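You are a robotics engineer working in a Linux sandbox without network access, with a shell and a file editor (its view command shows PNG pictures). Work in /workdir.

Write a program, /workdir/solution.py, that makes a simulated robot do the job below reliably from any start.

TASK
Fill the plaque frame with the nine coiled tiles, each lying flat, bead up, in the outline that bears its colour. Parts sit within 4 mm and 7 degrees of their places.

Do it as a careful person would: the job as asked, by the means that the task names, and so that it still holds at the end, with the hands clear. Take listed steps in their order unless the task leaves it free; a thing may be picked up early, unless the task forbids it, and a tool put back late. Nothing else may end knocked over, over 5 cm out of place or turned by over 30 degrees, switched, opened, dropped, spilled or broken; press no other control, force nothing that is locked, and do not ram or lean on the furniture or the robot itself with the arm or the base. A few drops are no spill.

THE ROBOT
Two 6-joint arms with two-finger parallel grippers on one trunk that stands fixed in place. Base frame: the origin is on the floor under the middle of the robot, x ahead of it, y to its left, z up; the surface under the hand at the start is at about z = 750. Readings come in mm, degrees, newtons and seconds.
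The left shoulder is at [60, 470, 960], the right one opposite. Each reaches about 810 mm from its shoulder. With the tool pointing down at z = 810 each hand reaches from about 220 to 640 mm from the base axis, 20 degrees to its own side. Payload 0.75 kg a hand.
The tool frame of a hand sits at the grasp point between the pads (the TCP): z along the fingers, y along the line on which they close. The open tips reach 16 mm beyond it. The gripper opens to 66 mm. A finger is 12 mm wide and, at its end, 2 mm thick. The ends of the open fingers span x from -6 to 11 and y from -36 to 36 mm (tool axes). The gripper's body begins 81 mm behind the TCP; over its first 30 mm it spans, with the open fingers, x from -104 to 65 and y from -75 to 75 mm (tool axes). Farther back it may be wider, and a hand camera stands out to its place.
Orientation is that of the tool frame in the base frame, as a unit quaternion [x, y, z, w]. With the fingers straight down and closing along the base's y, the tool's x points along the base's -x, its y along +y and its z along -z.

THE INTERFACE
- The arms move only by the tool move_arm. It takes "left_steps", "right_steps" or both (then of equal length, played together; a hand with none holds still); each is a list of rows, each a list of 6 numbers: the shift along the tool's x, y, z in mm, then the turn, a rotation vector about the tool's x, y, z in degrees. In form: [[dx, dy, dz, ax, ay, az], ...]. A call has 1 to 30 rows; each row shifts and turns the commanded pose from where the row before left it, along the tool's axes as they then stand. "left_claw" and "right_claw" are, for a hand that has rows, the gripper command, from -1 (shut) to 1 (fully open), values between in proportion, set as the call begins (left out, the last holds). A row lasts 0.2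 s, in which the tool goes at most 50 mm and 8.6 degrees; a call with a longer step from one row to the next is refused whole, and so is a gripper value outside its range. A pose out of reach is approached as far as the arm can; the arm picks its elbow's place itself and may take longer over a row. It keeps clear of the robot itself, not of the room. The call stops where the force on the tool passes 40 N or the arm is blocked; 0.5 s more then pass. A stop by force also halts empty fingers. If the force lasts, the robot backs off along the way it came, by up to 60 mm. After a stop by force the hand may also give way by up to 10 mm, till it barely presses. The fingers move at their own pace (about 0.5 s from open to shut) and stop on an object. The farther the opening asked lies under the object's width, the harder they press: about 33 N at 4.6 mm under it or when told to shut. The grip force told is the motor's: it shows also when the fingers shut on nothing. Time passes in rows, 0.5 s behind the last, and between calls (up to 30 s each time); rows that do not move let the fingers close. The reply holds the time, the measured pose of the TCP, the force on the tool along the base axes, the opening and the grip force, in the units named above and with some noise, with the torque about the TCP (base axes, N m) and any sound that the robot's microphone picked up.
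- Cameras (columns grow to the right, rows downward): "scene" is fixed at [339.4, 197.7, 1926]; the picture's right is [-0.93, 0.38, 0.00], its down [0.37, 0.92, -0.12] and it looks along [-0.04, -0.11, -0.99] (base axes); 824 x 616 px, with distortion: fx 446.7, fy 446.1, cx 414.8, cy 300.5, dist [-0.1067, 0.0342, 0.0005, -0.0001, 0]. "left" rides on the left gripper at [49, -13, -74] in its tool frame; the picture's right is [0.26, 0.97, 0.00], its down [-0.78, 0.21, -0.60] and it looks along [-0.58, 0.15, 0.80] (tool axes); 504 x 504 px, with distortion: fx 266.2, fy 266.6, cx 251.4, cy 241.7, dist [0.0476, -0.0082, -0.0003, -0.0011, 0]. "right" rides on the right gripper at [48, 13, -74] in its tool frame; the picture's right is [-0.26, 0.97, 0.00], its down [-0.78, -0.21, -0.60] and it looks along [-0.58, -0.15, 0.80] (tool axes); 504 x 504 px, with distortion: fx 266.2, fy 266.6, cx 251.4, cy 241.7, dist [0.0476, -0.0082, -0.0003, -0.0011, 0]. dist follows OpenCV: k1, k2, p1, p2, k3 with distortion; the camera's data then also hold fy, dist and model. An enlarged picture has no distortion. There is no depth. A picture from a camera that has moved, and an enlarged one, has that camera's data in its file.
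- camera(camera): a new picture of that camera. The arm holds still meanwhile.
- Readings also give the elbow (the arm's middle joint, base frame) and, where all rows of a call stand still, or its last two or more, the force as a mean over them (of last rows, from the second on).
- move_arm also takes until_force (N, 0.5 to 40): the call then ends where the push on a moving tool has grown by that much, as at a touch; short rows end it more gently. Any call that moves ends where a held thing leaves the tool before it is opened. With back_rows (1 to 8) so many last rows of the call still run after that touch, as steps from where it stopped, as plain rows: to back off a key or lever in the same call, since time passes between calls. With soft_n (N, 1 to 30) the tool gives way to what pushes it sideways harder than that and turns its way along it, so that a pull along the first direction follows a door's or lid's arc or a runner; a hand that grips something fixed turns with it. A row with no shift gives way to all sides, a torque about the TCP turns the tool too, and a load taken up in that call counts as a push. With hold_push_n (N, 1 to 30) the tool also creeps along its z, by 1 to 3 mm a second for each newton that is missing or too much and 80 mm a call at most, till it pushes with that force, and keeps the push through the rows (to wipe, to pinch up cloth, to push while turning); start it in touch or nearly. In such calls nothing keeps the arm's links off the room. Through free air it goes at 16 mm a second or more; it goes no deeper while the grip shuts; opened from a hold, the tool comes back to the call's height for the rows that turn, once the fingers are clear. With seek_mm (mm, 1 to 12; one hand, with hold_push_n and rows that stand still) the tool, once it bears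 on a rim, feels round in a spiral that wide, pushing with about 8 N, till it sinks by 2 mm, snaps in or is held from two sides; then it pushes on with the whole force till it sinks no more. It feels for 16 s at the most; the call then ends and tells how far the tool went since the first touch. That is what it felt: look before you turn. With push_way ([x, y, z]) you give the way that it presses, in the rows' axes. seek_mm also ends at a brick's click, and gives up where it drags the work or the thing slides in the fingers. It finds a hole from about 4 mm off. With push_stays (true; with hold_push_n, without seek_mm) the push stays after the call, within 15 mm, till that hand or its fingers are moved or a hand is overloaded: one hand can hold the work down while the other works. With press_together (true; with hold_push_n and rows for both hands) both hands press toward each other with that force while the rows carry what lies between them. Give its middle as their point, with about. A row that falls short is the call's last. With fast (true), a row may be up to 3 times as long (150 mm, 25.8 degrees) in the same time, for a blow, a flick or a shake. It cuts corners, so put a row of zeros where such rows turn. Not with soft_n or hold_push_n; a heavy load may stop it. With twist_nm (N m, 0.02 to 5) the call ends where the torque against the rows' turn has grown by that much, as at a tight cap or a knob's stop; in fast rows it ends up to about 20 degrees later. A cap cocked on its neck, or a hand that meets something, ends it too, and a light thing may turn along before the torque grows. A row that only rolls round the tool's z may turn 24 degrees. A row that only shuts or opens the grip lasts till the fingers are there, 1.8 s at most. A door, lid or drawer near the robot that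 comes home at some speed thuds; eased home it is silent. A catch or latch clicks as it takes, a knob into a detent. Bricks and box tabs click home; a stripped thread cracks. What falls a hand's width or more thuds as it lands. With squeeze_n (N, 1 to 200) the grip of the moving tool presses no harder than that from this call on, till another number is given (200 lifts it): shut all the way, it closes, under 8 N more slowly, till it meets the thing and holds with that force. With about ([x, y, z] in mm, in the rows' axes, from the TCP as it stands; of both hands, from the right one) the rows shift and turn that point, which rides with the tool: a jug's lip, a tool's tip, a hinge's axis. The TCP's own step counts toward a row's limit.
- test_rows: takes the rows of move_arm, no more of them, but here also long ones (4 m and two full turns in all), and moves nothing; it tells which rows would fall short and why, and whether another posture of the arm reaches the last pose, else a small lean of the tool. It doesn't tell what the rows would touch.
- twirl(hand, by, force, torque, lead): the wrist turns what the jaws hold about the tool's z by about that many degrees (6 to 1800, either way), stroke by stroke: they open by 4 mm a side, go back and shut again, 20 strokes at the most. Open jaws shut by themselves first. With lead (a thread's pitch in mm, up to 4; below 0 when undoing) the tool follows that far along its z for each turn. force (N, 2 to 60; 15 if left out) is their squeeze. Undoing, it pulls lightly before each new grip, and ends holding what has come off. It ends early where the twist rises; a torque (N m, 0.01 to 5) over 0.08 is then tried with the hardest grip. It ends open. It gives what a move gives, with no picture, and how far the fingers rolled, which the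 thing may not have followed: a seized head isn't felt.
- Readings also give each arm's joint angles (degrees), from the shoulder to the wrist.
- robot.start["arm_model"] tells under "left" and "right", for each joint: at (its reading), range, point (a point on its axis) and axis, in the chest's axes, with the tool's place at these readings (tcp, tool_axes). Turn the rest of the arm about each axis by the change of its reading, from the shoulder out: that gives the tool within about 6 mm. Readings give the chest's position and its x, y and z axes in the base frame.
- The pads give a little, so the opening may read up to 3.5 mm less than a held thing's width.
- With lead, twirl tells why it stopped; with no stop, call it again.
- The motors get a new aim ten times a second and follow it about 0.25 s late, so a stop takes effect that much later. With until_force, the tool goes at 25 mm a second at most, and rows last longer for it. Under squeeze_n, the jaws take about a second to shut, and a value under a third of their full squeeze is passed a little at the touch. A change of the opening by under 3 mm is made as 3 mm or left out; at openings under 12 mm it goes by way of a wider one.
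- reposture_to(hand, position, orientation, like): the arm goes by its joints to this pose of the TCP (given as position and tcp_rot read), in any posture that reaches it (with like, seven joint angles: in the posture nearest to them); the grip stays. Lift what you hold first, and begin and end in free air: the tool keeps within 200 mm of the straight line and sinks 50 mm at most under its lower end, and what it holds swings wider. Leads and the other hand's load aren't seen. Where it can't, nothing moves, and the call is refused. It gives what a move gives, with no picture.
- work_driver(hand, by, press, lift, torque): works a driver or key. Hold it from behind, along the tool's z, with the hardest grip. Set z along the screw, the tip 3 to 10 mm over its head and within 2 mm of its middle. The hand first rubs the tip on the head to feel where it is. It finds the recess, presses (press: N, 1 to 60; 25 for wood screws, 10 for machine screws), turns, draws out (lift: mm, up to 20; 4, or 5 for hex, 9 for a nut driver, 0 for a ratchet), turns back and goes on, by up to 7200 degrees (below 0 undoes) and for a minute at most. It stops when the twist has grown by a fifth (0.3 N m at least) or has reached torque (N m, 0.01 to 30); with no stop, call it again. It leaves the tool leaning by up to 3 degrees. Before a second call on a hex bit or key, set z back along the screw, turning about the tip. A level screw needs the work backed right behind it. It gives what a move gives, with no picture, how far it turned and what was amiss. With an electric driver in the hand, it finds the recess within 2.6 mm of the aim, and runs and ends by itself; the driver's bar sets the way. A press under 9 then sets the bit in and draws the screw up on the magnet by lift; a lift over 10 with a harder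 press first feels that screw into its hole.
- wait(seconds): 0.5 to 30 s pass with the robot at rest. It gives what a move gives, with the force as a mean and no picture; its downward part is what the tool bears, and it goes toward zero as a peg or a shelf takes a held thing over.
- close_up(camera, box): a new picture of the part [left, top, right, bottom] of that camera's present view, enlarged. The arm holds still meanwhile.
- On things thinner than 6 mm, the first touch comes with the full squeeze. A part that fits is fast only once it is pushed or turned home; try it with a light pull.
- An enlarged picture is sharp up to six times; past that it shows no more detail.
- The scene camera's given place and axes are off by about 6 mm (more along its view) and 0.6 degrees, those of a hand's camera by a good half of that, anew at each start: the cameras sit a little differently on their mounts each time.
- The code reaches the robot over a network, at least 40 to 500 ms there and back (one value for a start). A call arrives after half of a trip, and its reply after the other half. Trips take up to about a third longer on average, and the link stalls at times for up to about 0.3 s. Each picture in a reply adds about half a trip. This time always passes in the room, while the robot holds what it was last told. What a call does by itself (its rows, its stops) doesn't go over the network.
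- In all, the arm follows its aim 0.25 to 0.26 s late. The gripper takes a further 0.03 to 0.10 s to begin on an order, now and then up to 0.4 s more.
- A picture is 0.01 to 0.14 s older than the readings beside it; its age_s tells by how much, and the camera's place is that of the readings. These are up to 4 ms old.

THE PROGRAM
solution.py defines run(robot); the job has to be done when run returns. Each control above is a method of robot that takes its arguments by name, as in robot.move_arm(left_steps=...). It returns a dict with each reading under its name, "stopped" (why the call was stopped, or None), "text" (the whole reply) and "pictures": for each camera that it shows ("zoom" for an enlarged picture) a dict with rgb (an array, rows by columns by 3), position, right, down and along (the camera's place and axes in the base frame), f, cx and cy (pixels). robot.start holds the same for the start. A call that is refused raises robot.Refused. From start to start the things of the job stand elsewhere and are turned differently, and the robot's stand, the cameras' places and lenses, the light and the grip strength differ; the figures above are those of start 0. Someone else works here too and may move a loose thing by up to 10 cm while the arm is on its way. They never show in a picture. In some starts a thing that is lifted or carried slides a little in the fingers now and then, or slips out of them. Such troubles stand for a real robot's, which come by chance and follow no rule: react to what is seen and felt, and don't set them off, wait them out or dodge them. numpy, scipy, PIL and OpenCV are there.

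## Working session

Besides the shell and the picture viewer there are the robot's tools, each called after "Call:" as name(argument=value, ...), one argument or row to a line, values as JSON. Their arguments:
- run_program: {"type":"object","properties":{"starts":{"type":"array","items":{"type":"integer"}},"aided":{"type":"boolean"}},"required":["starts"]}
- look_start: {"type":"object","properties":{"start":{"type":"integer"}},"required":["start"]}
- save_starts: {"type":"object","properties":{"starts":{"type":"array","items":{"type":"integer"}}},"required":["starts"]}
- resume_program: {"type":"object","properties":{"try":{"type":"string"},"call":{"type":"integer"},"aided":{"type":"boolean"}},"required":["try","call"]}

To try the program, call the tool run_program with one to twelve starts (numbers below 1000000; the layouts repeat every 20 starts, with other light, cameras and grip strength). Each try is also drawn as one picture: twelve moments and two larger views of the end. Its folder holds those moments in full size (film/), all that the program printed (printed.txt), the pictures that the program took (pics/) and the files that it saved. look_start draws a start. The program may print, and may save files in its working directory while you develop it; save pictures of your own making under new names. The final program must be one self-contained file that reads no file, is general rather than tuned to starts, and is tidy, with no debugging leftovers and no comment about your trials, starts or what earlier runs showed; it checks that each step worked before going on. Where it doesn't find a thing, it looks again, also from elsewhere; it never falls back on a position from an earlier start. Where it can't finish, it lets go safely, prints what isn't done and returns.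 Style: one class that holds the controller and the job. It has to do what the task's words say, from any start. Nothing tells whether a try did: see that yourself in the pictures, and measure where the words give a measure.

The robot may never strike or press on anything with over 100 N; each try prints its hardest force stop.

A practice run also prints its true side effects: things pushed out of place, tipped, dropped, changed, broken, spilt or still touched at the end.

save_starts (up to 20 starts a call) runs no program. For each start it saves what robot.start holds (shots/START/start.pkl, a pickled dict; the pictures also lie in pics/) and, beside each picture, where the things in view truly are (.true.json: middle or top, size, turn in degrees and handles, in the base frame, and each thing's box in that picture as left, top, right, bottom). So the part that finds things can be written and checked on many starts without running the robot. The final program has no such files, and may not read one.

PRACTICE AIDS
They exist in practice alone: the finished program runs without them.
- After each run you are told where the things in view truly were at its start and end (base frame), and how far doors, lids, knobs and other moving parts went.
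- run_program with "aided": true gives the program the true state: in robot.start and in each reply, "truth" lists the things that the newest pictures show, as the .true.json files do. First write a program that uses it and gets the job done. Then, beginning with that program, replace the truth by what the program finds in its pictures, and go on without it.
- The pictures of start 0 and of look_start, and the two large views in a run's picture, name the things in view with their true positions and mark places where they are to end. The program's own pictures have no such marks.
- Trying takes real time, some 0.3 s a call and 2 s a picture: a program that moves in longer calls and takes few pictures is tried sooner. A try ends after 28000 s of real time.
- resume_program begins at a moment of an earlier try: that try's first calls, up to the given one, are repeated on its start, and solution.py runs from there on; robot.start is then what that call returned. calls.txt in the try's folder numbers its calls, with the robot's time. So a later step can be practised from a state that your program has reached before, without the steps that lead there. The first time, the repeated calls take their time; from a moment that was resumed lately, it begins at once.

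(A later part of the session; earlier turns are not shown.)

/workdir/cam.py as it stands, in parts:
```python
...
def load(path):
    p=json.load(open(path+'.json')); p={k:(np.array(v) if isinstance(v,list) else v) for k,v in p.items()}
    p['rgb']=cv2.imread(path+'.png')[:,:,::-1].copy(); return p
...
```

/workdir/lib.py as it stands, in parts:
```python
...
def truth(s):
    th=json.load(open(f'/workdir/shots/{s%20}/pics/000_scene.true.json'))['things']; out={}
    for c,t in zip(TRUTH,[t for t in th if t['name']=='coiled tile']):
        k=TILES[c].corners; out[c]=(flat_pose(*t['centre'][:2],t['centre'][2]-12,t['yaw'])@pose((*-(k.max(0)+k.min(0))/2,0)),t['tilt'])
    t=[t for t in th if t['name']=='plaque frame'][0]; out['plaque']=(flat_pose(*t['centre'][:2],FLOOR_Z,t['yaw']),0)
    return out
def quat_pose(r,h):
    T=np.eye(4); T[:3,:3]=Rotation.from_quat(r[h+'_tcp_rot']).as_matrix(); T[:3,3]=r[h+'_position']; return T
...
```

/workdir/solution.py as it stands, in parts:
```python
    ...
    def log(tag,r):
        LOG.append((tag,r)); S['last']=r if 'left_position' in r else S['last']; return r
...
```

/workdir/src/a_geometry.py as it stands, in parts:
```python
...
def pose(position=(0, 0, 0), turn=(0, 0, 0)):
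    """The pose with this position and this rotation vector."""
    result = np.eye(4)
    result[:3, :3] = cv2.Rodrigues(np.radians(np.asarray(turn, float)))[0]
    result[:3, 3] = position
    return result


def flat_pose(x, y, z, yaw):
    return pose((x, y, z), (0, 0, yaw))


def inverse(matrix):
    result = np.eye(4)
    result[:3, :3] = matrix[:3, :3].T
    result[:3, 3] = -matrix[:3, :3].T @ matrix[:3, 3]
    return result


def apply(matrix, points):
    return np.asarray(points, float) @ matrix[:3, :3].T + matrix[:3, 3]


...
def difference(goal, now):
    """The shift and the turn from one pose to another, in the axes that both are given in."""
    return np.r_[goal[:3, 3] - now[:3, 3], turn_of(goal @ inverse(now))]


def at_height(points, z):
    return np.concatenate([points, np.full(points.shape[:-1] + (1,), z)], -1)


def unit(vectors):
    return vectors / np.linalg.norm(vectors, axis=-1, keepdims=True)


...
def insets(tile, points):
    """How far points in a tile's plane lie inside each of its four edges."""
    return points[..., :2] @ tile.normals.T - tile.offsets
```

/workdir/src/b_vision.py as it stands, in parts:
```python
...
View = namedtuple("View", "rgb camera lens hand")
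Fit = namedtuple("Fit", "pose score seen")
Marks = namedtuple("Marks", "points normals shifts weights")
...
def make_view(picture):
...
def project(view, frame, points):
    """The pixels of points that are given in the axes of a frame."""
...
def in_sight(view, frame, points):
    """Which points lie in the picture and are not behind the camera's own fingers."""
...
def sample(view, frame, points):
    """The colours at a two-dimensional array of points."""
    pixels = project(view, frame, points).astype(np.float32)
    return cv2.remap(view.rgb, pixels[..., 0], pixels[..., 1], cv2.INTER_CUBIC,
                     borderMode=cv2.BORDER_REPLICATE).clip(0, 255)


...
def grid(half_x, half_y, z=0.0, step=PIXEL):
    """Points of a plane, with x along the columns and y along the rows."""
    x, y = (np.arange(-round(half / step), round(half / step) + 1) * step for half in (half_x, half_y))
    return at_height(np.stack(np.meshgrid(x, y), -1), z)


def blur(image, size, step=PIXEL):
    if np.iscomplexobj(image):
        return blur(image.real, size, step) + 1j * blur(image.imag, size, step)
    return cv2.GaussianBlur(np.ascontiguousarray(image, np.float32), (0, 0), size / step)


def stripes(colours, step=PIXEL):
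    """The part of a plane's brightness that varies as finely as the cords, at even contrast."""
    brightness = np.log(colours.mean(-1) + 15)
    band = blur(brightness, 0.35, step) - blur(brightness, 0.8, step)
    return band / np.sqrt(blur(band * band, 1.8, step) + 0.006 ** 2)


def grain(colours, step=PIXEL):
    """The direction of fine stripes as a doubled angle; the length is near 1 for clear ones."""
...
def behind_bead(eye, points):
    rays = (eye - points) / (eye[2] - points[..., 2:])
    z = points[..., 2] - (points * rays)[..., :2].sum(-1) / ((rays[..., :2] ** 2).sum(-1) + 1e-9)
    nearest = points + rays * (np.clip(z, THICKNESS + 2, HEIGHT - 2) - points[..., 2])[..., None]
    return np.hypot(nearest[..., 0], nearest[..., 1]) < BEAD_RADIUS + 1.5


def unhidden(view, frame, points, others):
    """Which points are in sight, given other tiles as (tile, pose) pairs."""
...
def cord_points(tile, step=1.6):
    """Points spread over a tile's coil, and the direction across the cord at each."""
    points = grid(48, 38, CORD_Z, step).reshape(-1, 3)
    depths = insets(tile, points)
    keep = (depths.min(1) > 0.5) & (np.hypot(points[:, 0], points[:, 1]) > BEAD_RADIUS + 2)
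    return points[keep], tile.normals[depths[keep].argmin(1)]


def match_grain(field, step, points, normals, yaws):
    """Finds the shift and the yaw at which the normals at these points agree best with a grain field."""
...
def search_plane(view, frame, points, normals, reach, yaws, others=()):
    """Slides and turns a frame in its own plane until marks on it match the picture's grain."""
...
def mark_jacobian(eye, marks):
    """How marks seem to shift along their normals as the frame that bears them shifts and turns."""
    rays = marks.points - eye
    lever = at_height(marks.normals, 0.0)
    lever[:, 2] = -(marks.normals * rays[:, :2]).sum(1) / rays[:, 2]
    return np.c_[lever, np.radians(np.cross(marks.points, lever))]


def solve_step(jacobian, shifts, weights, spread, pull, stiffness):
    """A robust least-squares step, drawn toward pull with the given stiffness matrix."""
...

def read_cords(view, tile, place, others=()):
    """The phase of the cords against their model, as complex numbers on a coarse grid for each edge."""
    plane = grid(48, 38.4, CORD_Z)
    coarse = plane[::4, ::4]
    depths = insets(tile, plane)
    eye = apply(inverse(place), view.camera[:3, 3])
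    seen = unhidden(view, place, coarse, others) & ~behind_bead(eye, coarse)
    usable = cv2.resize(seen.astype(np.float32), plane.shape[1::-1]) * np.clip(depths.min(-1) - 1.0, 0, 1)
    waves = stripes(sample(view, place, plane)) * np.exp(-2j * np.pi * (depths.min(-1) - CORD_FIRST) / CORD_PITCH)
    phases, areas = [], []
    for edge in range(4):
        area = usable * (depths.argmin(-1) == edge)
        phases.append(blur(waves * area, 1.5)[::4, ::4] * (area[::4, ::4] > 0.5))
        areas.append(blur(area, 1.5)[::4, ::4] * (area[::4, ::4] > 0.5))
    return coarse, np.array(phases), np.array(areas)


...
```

View /workdir/v/a.png

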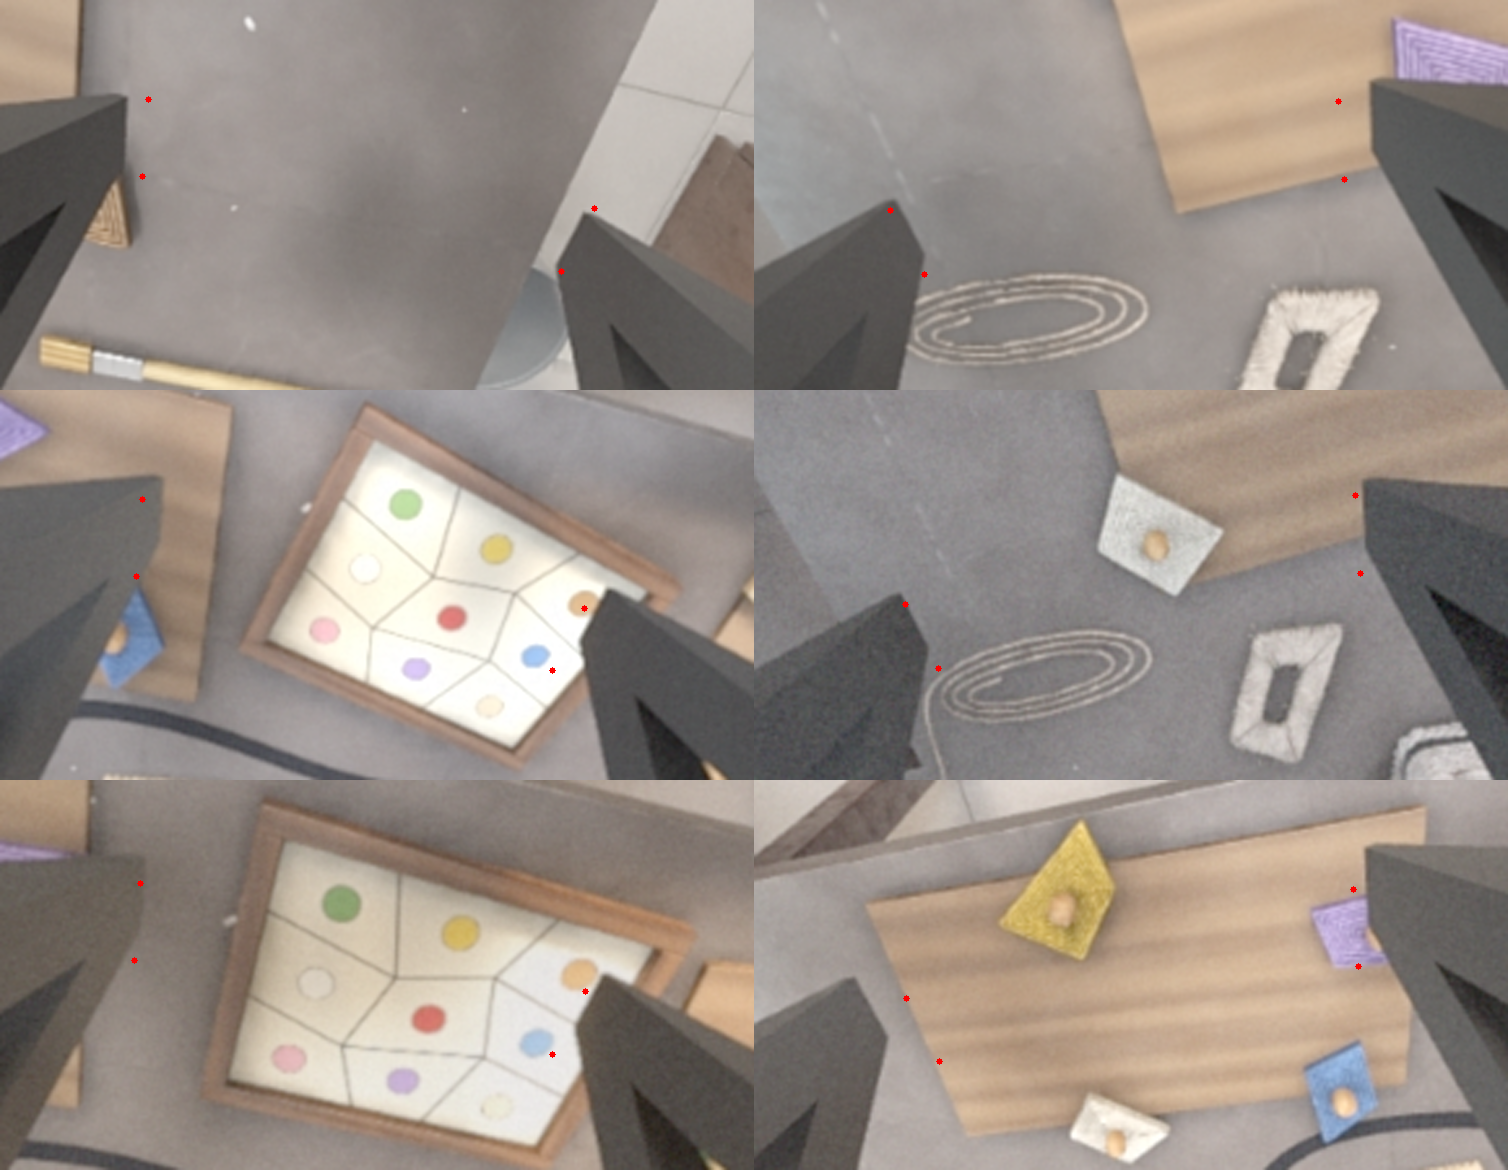

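```bash
cd /workdir; cat > t4.py <<'EOF'
from lib import *
from scipy.optimize import least_squares
from scipy.ndimage import map_coordinates,gaussian_filter1d
def outline(x,half=33):
    bx,cx,a1,a2,d1,th=x
    out=[]
    for sg in (1,-1):
        out.append(np.array([(bx+a1,sg*(half+th+a2),1),(bx,sg*(half+th),16),(bx,sg*half,16),(cx,sg*half,16),(cx-d1,sg*half,1)]))
    return out
def samples(x):
    P=[];Q=[];S=[]
    for sg,o in zip((1,-1),outline(x)):
        for i,n in ((0,12),(2,12),(3,12)):
            for t in np.linspace(.15,.85,n): P.append(o[i]+t*(o[i+1]-o[i])); Q.append(o[i+1]-o[i]); S.append(sg)
    return np.array(P),unit(np.array(Q)),np.array(S)
D=[]
for h in ('left','right'):
    for s in range(20):
        st=pickle.load(open(f'shots/{s}/start.pkl','rb')); v=make_view(st['pictures'][h]); D.append([v,quat_pose(st,h),np.zeros(3)])
x=np.array([7,-4,3.5,4,4.5,1.5])
def nrm(v,T,P,Q,S):
    u=project(v,T,P); t=unit(project(v,T,P+.1*Q)-u); return u,np.c_[t[:,1],-t[:,0]]*S[:,None]
for d in D:
    v,T,_=d; P,Q,S=samples(x); u,n=nrm(v,T,P,Q,S)
    g=cv2.GaussianBlur(np.log(v.rgb.mean(2)+15),(0,0),1.8); gy,gx=np.gradient(g)
    sh=np.stack(np.meshgrid(np.arange(-9,9.1,.6),np.arange(-9,9.1,.6),np.arange(-8,8.1,2)),-1).reshape(-1,3)@(inverse(T)@v.camera)[:3,:3].T
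    U=np.rint(project(v,T,P+sh[:,None])).astype(int); sc=np.clip(-(gx[U[...,1],U[...,0]]*n[:,0]+gy[U[...,1],U[...,0]]*n[:,1]),-.04,.04).mean(1)
    if abs(sc.min())>sc.max(): print('sign?',sc.min(),sc.max())
    d[2]=sh[np.abs(sc).argmax()]
for it in range(4):
    M=[]
    for v,T,sh in D:
        P,Q,S=samples(x); u,n=nrm(v,T,P+sh,Q,S); s=np.arange(-7,7.01,.1)
        pr=map_coordinates(v.rgb.mean(2),[u[:,1,None]+n[:,1,None]*s,u[:,0,None]+n[:,0,None]*s],order=1)
        g=np.abs(gaussian_filter1d(pr,8,axis=1,order=1))[:,30:-30]; M.append((u+n*s[30:-30][g.argmax(1)][:,None],n,np.minimum(g.max(1),1)))
    def res(z):
        P=samples(z[:6])[0]; sh=z[6:].reshape(-1,3)
        return np.concatenate([((project(v,T,P+a)-m[0])*m[1]).sum(1)*m[2] for (v,T,_),a,m in zip(D,sh,M)]+[sh.ravel()*.02,[(z[5]-1.5)*10,(z[0]+z[1]-1)*30]])
    r=least_squares(res,np.r_[x,np.concatenate([d[2] for d in D])],loss='cauchy',f_scale=.5,max_nfev=10); x=r.x[:6]
    for d,a in zip(D,r.x[6:].reshape(-1,3)): d[2]=a
    print(x,np.median(np.abs(r.fun)))
A=np.array([d[2] for d in D]); print(A[:20].mean(0),A[:20].std(0),A[20:].mean(0),A[20:].std(0),np.abs(A).max(0)); print(A[[1,10,21,30]])
ims=[]
for v,T,sh in [D[i] for i in (1,5,21,29)]:
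    im=cv2.resize((255*(v.rgb[130:280,110:400]/255)**.6).astype(np.uint8)[:,:,::-1],None,fx=2.6,fy=2.6,interpolation=cv2.INTER_CUBIC)
    for o in outline(x): cv2.polylines(im,[np.rint(((project(v,T,o+sh)-[110,130]+.5)*2.6-.5)*16).astype(np.int32)],False,(0,0,255),1,cv2.LINE_AA,4)
    ims.append(im)
cv2.imwrite('v/a.png',np.hstack([np.vstack(ims[:2]),np.vstack(ims[2:])]))
EOF
python3 t4.py | uniq | tail -9
```

```text
[ 6.44 -3.54  3.59  4.6   2.79  1.73] 0.3532329482914107
[ 6.3  -3.5   3.32  5.61  2.92  1.94] 0.2203602088112296
[ 6.26 -3.72  2.9   6.91  2.93  1.44] 0.21152659488637382
[ 5.63 -4.26  3.02  6.53  2.91  1.73] 0.20870963356483757
[ 2.99 -0.32 -1.74] [2.52 2.26 3.4 ] [3.43 0.77 0.17] [3.31 2.37 3.91] [11.92  4.54  9.33]
[[ 0.33 -2.25 -1.84]
 [ 2.64 -3.12  0.45]
 [ 3.41  3.3  -3.05]
 [ 4.94  2.43 -2.6 ]]
```

View /workdir/v/a.png

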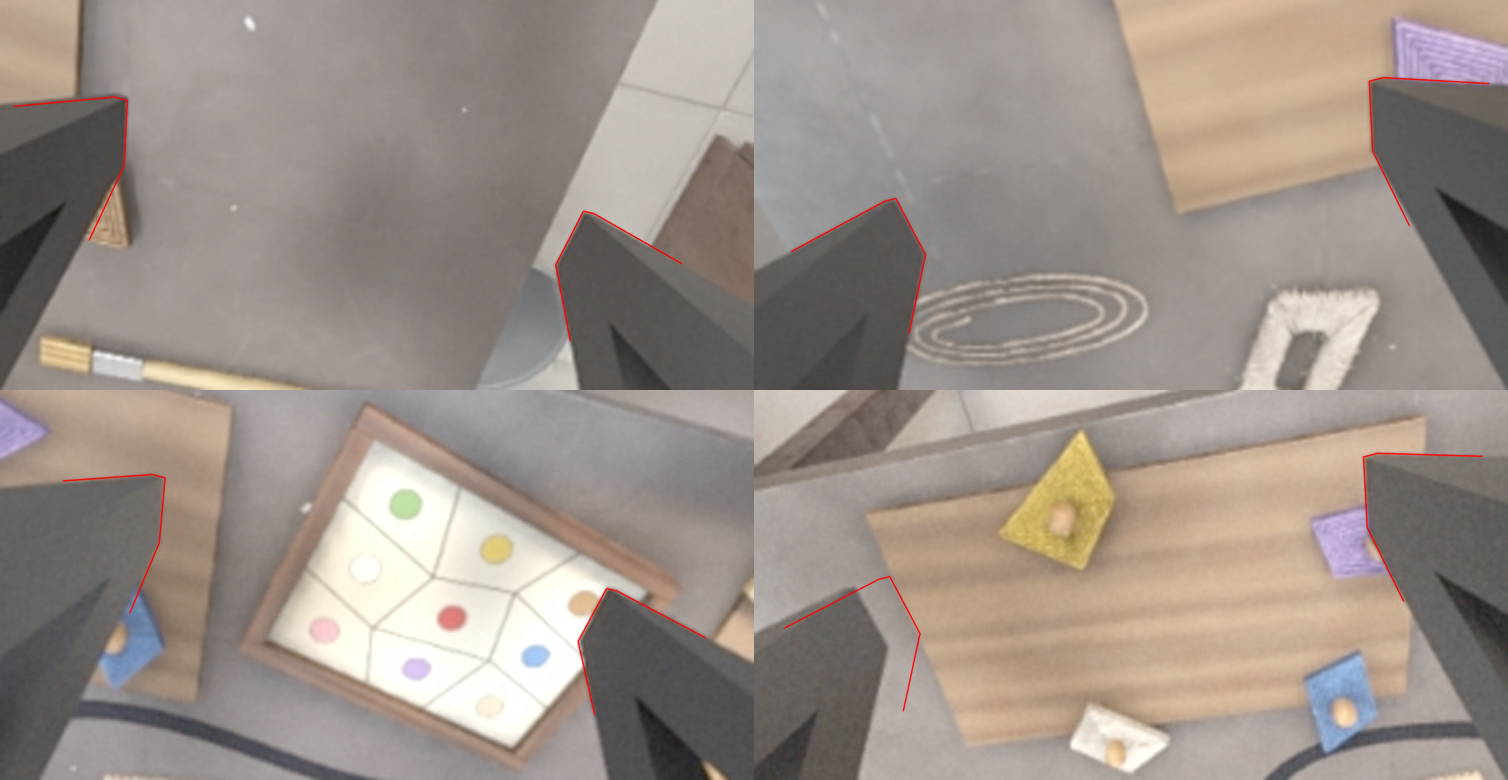

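```bash
cd /workdir; sed -i 's/bx,cx,a1,a2,d1,th=x/bx,cx,a1,a2,d1,half=x; th=1.7/; s/^x=np.array(.*/x=np.array([8.5,-1.5,3,6.5,2.9,33.3])/; s/np.arange(-8,8.1,2)/np.arange(-14,14.1,2)/; s/\[(z\[5\]-1.5)\*10,(z\[0\]+z\[1\]-1)\*30\]/sh.mean(0)*[30,0,30]/; s/max_nfev=10/max_nfev=25,x_scale="jac"/' t4.py; time python3 t4.py | uniq | tail -8
```

```text
[ 8.45 -1.54  2.87  6.99  2.93 33.36] 0.2182382784724493
[ 8.48 -1.52  2.84  7.13  2.9  33.37] 0.2040790454112999
[ 8.52 -1.48  2.86  7.01  2.91 33.37] 0.20050959286964276
[-0.39 -0.24 -0.48] [2.85 2.3  3.9 ] [0.39 0.45 0.48] [3.67 2.34 4.31] [9.87 4.44 8.42]
[[-2.66 -2.34 -1.18]
 [-0.99 -2.95  1.4 ]
 [ 0.1   3.18 -2.03]
 [ 1.65  2.34 -1.52]]
real	0m28.136s
user	0m36.744s
sys	0m0.665s
```

```bash
cd /workdir; python3 - <<'EOF'
s=open('src/b_vision.py').read()
i=s.index('def read_cords')
s=s[:i].replace('Fit = namedtuple("Fit", "pose score seen")','Fit = namedtuple("Fit", "pose score support")')
s+='''def join_marks(groups):
    empty = Marks(np.zeros((0, 3)), np.zeros((0, 2)), np.zeros(0), np.zeros(0))
    return Marks(*map(np.concatenate, zip(empty, *groups)))


def wrap(shifts):
    return (shifts + CORD_PITCH / 2) % CORD_PITCH - CORD_PITCH / 2


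def read_cords(view, frame, members, others, span=1):
    """Marks on the cords of tiles that ride on a frame, given as (tile, pose in the frame).

    Their shifts are known only up to whole cords. Also gives the pairs of marks
    that lie span apart along one edge's cords, and how well each mark agrees.
    """
    plane = grid(48, 38.4, CORD_Z)
    coarse = plane[::4, ::4]
    groups, pairs, agreement, count = [], [np.zeros((0, 2), int)], [np.zeros((0, 2))], 0
    for tile, local in members:
        place = frame @ local
        neighbours = [(other, frame @ spot) for other, spot in members if other is not tile]
        seen = unhidden(view, place, coarse, [*others, *neighbours])
        seen &= ~behind_bead(apply(inverse(place), view.camera[:3, 3]), coarse)
        depths = insets(tile, plane)
        depth, nearest = depths.min(-1), depths.argmin(-1)
        usable = cv2.resize(seen.astype(np.float32), plane.shape[1::-1]) * np.clip(depth - 0.3, 0, 1)
        if usable.sum() < 300:
            continue
        waves = stripes(sample(view, place, plane)) * np.exp(-2j * np.pi * (depth - CORD_FIRST) / CORD_PITCH)
        agreement.append(np.c_[waves.real[usable > 0.5], usable[usable > 0.5]])
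        for edge in range(4):
            area = usable * (nearest == edge)
            keep = (area[::4, ::4] > 0.5) & (blur(area, 1.5)[::4, ::4] > 0.4)
            phases = blur(waves * area, 1.5)[::4, ::4][keep]
            groups.append(Marks(apply(local, coarse[keep]), np.tile(local[:2, :2] @ tile.normals[edge], (len(phases), 1)),
                                -np.angle(phases) * CORD_PITCH / (2 * np.pi), 0.06 * np.abs(phases) ** 2))
            index = np.full(keep.shape, -1)
            index[keep] = count + np.arange(len(phases))
            count += len(phases)
            for near, far in ((index[:-span], index[span:]), (index[:, :-span], index[:, span:])):
                pairs.append(np.stack([near, far], -1)[(near >= 0) & (far >= 0)])
    return join_marks(groups), np.concatenate(pairs), np.concatenate(agreement).prod(1) / 0.7


def no_marks(frame, reach):
    return join_marks([])


def improve(view, frame, members, others, edges, guess, stiffness, span=0):
    """One step toward the true pose; with a span it goes by the cords' spacing and direction alone."""
    cords, pairs, agreement = read_cords(view, frame, members, others, max(span, 1))
    lines = edges(frame, 3.0 if span else 1.2)
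    eye = apply(inverse(frame), view.camera[:3, 3])
    jacobian, shifts, weights = mark_jacobian(eye, cords), cords.shifts, cords.weights
    if span:
        near, far = pairs.T
        jacobian = np.r_[jacobian[far] - jacobian[near], 0.02 * span * jacobian]
        shifts = np.r_[wrap(shifts[far] - shifts[near]), 0 * shifts]
        weights = np.r_[np.sqrt(weights[far] * weights[near]), weights] * 6
    step = solve_step(np.r_[jacobian, mark_jacobian(eye, lines)], np.r_[shifts, lines.shifts],
                      np.r_[weights, lines.weights], 0.2 + 0.05 * span,
                      difference(inverse(frame) @ guess, np.eye(4)), stiffness)
    hits = lines.weights * (np.abs(lines.shifts) < 0.4)
    total = 0.01 * len(agreement) + len(hits) + 5
    return Fit(frame @ pose(step[:3], step[3:]), (0.01 * agreement.sum() + hits.sum()) / total, total - 5)


def shift_candidates(view, frame, members, others, edges, reach=4.4):
    """The shifts within the plane at which the cords fit, the best first."""
    shifts = grid(reach, reach, 0.0, 0.2)[..., :2]
    cords, lines = read_cords(view, frame, members, others)[0], edges(frame, 3.0)
    scores = np.exp(-((lines.shifts - shifts @ lines.normals.T) / 0.5) ** 2) @ lines.weights
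    directions, index = np.unique(cords.normals, axis=0, return_inverse=True)
    for number, normal in enumerate(directions):
        own = index.ravel() == number
        phase = np.exp(2j * np.pi * cords.shifts[own] / CORD_PITCH) @ cords.weights[own]
        scores = scores + (phase * np.exp(-2j * np.pi * (shifts @ normal) / CORD_PITCH)).real
    peaks = (scores >= cv2.dilate(scores, np.ones((7, 7)))) & (scores >= 0.55 * scores.max())
    order = np.argsort(-scores[peaks] * (1 - 0.04 * np.linalg.norm(shifts[peaks], axis=1)))
    return shifts[peaks][order[:6]] if scores.max() > 0 else np.zeros((1, 2))


def refine(view, frame, members, others=(), edges=no_marks, guess=None, doubt=(20, 20, 20, 15, 15, 15)):
    """The exact pose of a frame that is placed to about 3 mm; doubt is that of the guessed pose."""
    terms = (members, others, edges, frame if guess is None else guess, np.diag((0.25 / np.array(doubt)) ** 2))
    for span in (2, 3, 5):
        frame = improve(view, frame, *terms, span).pose
    fits = []
    for shift in shift_candidates(view, frame, members, others, edges):
        fit = Fit(frame @ pose((*shift, 0)), 0, 0)
        for _ in range(3):
            fit = improve(view, fit.pose, *terms)
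        fits.append(fit)
    best = max(fits, key=lambda fit: (fit.score - 0.4) * (fit.support + 5))
    return improve(view, best.pose, *terms)


def fit_tile(view, tile, guess, reach, turn, others=(), doubt=(20, 20, 20, 15, 15, 15)):
    """Finds a tile within reach and turn of a guessed pose."""
    members = [(tile, np.eye(4))]
    points, normals = cord_points(tile)
    place = search_plane(view, guess, points, normals, reach, np.arange(-turn, turn + 1, 4.0), others)[0]
    for span in (1, 2, 2):
        place = improve(view, place, members, others, no_marks, place, np.diag((0.25 / np.array(doubt)) ** 2), span).pose
    place = search_plane(view, place, points, normals, 5, [0], others)[0]
    return refine(view, place, members, others, guess=guess, doubt=doubt)


# ---------------------------------------------------------------- the plaque in a picture

def along_segments(segments, z, spacing=3.0, margin=5.0):
    """Points along segments, and the normals to their left."""
    points, normals = [], []
    for start, end in segments:
        way = unit(end - start)
        distances = np.arange(margin, np.linalg.norm(end - start) - margin, spacing)
        points.append(start + distances[:, None] * way)
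        normals.append(np.tile((-way[1], way[0]), (len(distances), 1)))
    return at_height(np.concatenate(points), z), np.concatenate(normals)


def along_rectangle(half, z, spacing=3.0):
    corners = half * np.array([(1, 1), (-1, 1), (-1, -1), (1, -1)])
    return along_segments(zip(corners, np.roll(corners, -1, 0)), z, spacing)


def along_lines(spacing=3.0):
    rows = [(MESH[r, c], MESH[r, c + 1]) for r in (1, 2) for c in range(3)]
    columns = [(MESH[r, c], MESH[r + 1, c]) for c in (1, 2) for r in range(3)]
    return along_segments(rows + columns, 0.0, spacing)


def profiles(view, frame, points, normals, reach):
    """The brightness across marks, every 0.1 mm."""
    offsets = np.arange(-round(reach * 10), round(reach * 10) + 1) / 10
    across = points[:, None] + offsets[:, None] * at_height(normals, 0.0)[:, None]
    along = at_height(normals[:, ::-1] * (1, -1), 0.0)[:, None]
    brightness = np.mean([sample(view, frame, across + step * along).mean(-1) for step in (-1, 0, 1)], 0)
    return cv2.GaussianBlur(brightness, (21, 1), 2.5)


def peak_marks(points, normals, response, valid, weight):
    """Marks at the peaks of responses that are given across them every 0.1 mm."""
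    peak = response.argmax(1)
    valid = valid[np.arange(len(peak)), peak] & (peak > 0) & (peak < response.shape[1] - 1)
    return Marks(points, normals, (peak - (response.shape[1] - 1) / 2) / 10, weight * valid)


def paper_marks(view, plaque, others, reach):
    """Marks on the printed lines and on the sheet's edge, where nothing hides them."""
    eye = apply(inverse(plaque), view.camera[:3, 3])
    groups = []
    for is_line, (points, normals) in ((True, along_lines()), (False, along_rectangle(PAPER, 0.0))):
        over_rim = points + (eye - points) * RIM / eye[2]
        seen = (np.abs(over_rim[:, :2]) < WALLS - 0.7).all(1)
        for side in (-1.5, 1.5):
            seen &= unhidden(view, plaque, points + side * at_height(normals, 0.0), others)
        if not seen.any():
            continue
        points, normals = points[seen], normals[seen]
        level = profiles(view, plaque, points, normals, reach + 1.3)
        before, here, after = level[:, :-26], level[:, 13:-13], level[:, 26:]
        if is_line:
            groups.append(peak_marks(points, normals, before + after - 2 * here,
                                     np.minimum(before, after) > 1.03 * here + 2, 1.0))
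        else:
            groups.append(peak_marks(points, normals, level[:, 17:-9] - level[:, 9:-17], after > 1.3 * before + 5, 0.4))
    return join_marks(groups)


def rim_profiles(view, plaque, reach):
    """Points on the middle of the rim, their normals and the fine detail of the brightness across them."""
    points, normals = along_rectangle((WALLS + OUTSIDE + 1.5) / 2, RIM, 6.0)
    level = np.log(profiles(view, plaque, points, normals, 6.5 + reach + 0.5) + 15)
    return points, normals, level[:, 10:] - level[:, :-10]


def rim_marks(view, plaque, reference, reach):
    """Marks on the rim, by its look in an earlier picture of the same camera."""
    points, normals, detail = rim_profiles(view, plaque, reach)
    response = np.array([cv2.matchTemplate(now[None], then[None], cv2.TM_CCORR_NORMED)[0]
                         for now, then in zip(detail, reference)])
    return peak_marks(points, normals, response, response > 0.75, 1.0)


def plaque_features(laid):
    """Points and normals of all that shows a direction on a plaque with tiles laid as (tile, pose) pairs."""
    points, normals = along_lines(1.0)
    features = [(points, normals), along_rectangle(PAPER, 0.0, 2.0), along_rectangle(OUTSIDE, RIM, 2.0)]
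    for tile, place in laid:
        points, normals = cord_points(tile, 3.2)
        features.append((apply(place, points), normals @ place[:2, :2].T))
    return [np.concatenate(part) for part in zip(*features)]


def search_plaque(view, guess, laid, reach, yaws, others=()):
    """The plaque's pose to about 2 mm, and a score."""
    points, normals = plaque_features(laid)
    eye = apply(inverse(guess), view.camera[:3, 3])
    height = CORD_Z / 2
    points = eye + (points - eye) * ((eye[2] - height) / (eye[2] - points[:, 2:]))
    return search_plane(view, guess, points, normals, reach, yaws, others)


def bright_rectangles(view, count=3):
    """The likeliest poses of an empty plaque, up to a half turn: a bright sheet in a dark rim."""
    step, centre = 3.0, flat_pose(400, 0, FLOOR_Z, 0)
    plane = grid(420, 750, 0.0, step)
    image = np.log(sample(view, centre, plane).min(-1) + 25).astype(np.float32)
    window = grid(135, 135, 0.0, step)
    found = []
    for yaw in range(0, 180, 5):
        local = np.abs(apply(flat_pose(0, 0, 0, -yaw), window)[..., :2])
        sheet = (local < PAPER - 2).all(-1) & (local > PAPER - 30).any(-1)
        rim = (local < OUTSIDE).all(-1) & (local > WALLS).any(-1)
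        scores = cv2.matchTemplate(image, (sheet / sheet.sum() - rim / rim.sum()).astype(np.float32), cv2.TM_CCORR)
        peaks = np.nonzero(scores >= cv2.dilate(scores, np.ones((21, 21))))
        margin = len(window) // 2
        found += [(scores[r, c], centre @ flat_pose(*plane[r + margin, c + margin], yaw)) for r, c in zip(*peaks)]
    chosen = []
    for _, place in sorted(found, key=lambda item: -item[0]):
        if len(chosen) < count and all(np.linalg.norm(place[:3, 3] - other[:3, 3]) > 60 for other in chosen):
            chosen.append(place)
    return chosen


# ---------------------------------------------------------------- tiles in a picture

def hue_at(view, frame, points):
    """The median colour at some points, without its brightness."""
    colour = np.log(np.median(sample(view, frame, points[None])[0], 0) + 20)
    return colour - colour.mean()


def spot_tiles(view, centre, half):
    """Places of the table that show coiled cord; for each, every tile's best pose there and its score."""
    step, frame = 0.6, flat_pose(*centre, BOARD_Z, 0)
    plane = grid(half, half, CORD_Z, step)
    field = grain(sample(view, frame, plane), step)[::3, ::3] * in_sight(view, frame, plane[::3, ::3])
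    plane, step = plane[::3, ::3], 3 * step
    strength = blur(np.abs(field), 12, step) - 0.7 * np.abs(blur(field, 12, step))
    peaks = (strength >= cv2.dilate(strength, np.ones((21, 21)))) & (strength > 0.15)
    padded, spots = np.pad(field, 38), []
    for row, column in zip(*np.nonzero(peaks)):
        window = padded[row:row + 77, column:column + 77]
        matches = {}
        for colour, tile in TILES.items():
            points, normals = cord_points(tile, 2.4)
            score, shift, yaw = match_grain(window, step, points[:, :2], normals, range(0, 360, 8))
            matches[colour] = Fit(frame @ flat_pose(*(plane[row, column, :2] + shift), 0, yaw), score, 0)
        spots.append(matches)
    return spots


# ---------------------------------------------------------------- the fingers in a picture

def find_fingertips(view, tool, opening):
    """How far the fingertips lie from where the tool's pose puts them, in its axes, and how clearly they show."""
    points, ways = [], []
    for side in (1, -1):
        y = side * (opening / 2 + 0.35)
        edges = (((10.4, y + side * 8.7, 1), (7.5, y + side * 1.7, 16)), ((7.5, y, 16), (-2.5, y, 16)),
                 ((-2.5, y, 16), (-5.4, y, 1)))
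        for start, end in np.array(edges):
            points += list(start + np.linspace(0.15, 0.85, 10)[:, None] * (end - start))
            ways += [side * unit(end - start)] * 10
    points = np.array(points)
    tangents = unit(project(view, tool, points + 0.1 * np.array(ways)) - project(view, tool, points))
    down, across = np.gradient(cv2.GaussianBlur(np.log(view.rgb.mean(-1) + 15), (0, 0), 1.5))
    axes = (inverse(tool) @ view.camera)[:3, :3]
    shift = np.zeros(3)
    for side_reach, depth_reach, count in ((11, 16, 33), (1.2, 3, 13)):
        sideways, depths = np.linspace(-side_reach, side_reach, count), np.linspace(-depth_reach, depth_reach, 17)
        shifts = shift + np.stack(np.meshgrid(sideways, sideways, depths), -1).reshape(-1, 3) @ axes.T
        pixels = project(view, tool, points + shifts[:, None]).astype(np.float32)
        slopes = [cv2.remap(image, pixels[..., 0], pixels[..., 1], cv2.INTER_LINEAR) for image in (across, down)]
        scores = np.tanh((slopes[1] * tangents[:, 0] - slopes[0] * tangents[:, 1]) / 0.12).mean(1)
        shift = shifts[scores.argmax()]
    return shift, scores.max()


'''
open('src/b_vision.py','w').write(s)
EOF
cat > t2.py <<'EOF'
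from lib import *
F=[(s,g,c,View(*v),Fit(*f)) for s,g,c,v,f in pickle.load(open('fits.pkl','rb'))]
F=[(s,g,c,v,fit_tile(v,TILES[c],f.pose,10,4)) for s,g,c,v,f in F if g[0]=='htile']
print([round(f[4].score,2) for f in F],[round(f[4].support) for f in F])
rng=np.random.default_rng(0)
for tilt,dz in ((5,5),(10,8),(20,10)):
    ok=0;n=0;t=time.time()
    for s,g,c,v,f in F:
        a=rng.uniform(0,6.28); G=f.pose@pose((*rng.uniform(-15,15,2),rng.choice([-1,1])*dz),(tilt*np.cos(a),tilt*np.sin(a),rng.uniform(-6,6)))
        r=fit_tile(v,TILES[c],G,25,8); d=difference(r.pose,f.pose); good=np.abs(d).max()<.6; ok+=good;n+=1
        if not good: print('  ',s,g,round(r.score,2),round(f.score,2),d)
    print(tilt,dz,ok,n,(time.time()-t)/n)
for s in (1,9,10,11,16):
    st=pickle.load(open(f'shots/{s}/start.pkl','rb'))
    print(s,[find_fingertips(make_view(st['pictures'][h]),quat_pose(st,h),66) for h in('left','right')])
for s in range(20):
    st=pickle.load(open(f'shots/{s}/start.pkl','rb')); t=time.time()
    b=bright_rectangles(make_view(st['pictures']['scene'])); d=difference(b[0],truth(s)['plaque'][0]); print(s,d[:2].round(),round((d[5]+90)%180-90),end=' | ')
print(time.time()-t)
EOF
python3 t2.py
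```

```text
[np.float64(0.9), np.float64(0.87), np.float64(0.89), np.float64(0.89), np.float64(0.9), np.float64(0.84), np.float64(0.91), np.float64(0.87), np.float64(0.89), np.float64(0.85), np.float64(0.84), np.float64(0.85), np.float64(0.89), np.float64(0.88), np.float64(0.88), np.float64(0.86), np.float64(0.91), np.float64(0.86), np.float64(0.85), np.float64(0.86), np.float64(0.9), np.float64(0.88), np.float64(0.89), np.float64(0.85), np.float64(0.67), np.float64(0.73), np.float64(0.84), np.float64(0.84), np.float64(0.82), np.float64(0.85), np.float64(0.9), np.float64(0.85), np.float64(0.85), np.float64(0.85), np.float64(0.88), np.float64(0.85)] [141, 140, 140, 139, 120, 117, 120, 116, 137, 129, 144, 143, 141, 140, 124, 123, 134, 122, 142, 141, 141, 140, 120, 119, 63, 110, 137, 137, 139, 139, 142, 141, 96, 117, 133, 131]
   10 ('htile', 3, 'right') 0.67 0.67 [ 0.09  0.06 -0.04  0.8  -0.17  0.35]
   10 ('htile', 6, 'left') 0.74 0.85 [-0.27  3.13  1.36  1.34 -1.4   0.19]
   10 ('htile', 7, 'right') 0.79 0.85 [-1.58  0.11  3.6   2.72  3.02  0.53]
5 5 33 36 0.35655398501290214
   10 ('htile', 3, 'right') 0.66 0.67 [ 0.19 -0.07 -0.43 -1.1  -0.19 -0.45]
   10 ('htile', 8, 'left') 0.73 0.88 [-4.03  1.8   3.21  0.6  -0.17  0.08]
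10 8 34 36 0.2912710905075073
   1 ('htile', 7, 'right') 0.88 0.88 [ 0.02 -0.07 -0.01 -0.84  0.14 -0.07]
   10 ('htile', 3, 'right') 0.65 0.67 [-0.06 -0.21 -0.17 -2.94  0.06 -1.28]
   10 ('htile', 7, 'right') 0.85 0.85 [-0.25 -0.12  0.39 -0.47  0.8  -0.14]
   10 ('htile', 8, 'left') 0.88 0.88 [-0.02  0.05  0.03  0.69  0.16  0.03]
20 10 32 36 0.2900330424308777
1 [(array([-1.71, -2.39, -1.24]), np.float64(0.807042723253205)), (array([ 1.11,  3.14, -2.19]), np.float64(0.8612092151038417))]
9 [(array([2.03, 0.68, 0.24]), np.float64(0.6276520794774618)), (array([ 7.39, -0.69, -8.21]), np.float64(0.8325210514947791))]
10 [(array([ 0.47, -3.17,  0.94]), np.float64(0.616694915091092)), (array([ 2.54,  2.3 , -1.79]), np.float64(0.7173849571529658))]
11 [(array([3.  , 3.06, 1.1 ]), np.float64(0.7631446936876988)), (array([-2.07,  1.17,  2.78]), np.float64(0.8100616451824464))]
16 [(array([ 0.15, -2.59, -1.42]), np.float64(0.613892932816912)), (array([ 4.53,  4.34, -2.3 ]), np.float64(0.7779088413912534))]
0 [ -2. -12.] 3 | 1 [ 10. -12.] 0 | 2 [-1. 16.] -2 | 3 [-2.  9.] 1 | 4 [ 4. 17.] 6 | 5 [-8. -1.] -2 | 6 [-10.  -3.] 0 | 7 [-3. -8.] -1 | 8 [8. 4.] 0 | 9 [17.  1.] -2 | 10 [-4. -4.] 0 | 11 [-17. -14.] 86 | 12 [11.  7.] 0 | 13 [ 4. 11.] 0 | 14 [10. -4.] 4 | 15 [17. -6.] 4 | 16 [ 256. -819.] -5 | 17 [-66. -77.] 3 | 18 [-8.  9.] 1 | 19 [1. 3.] 3 | 0.10085725784301758
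```

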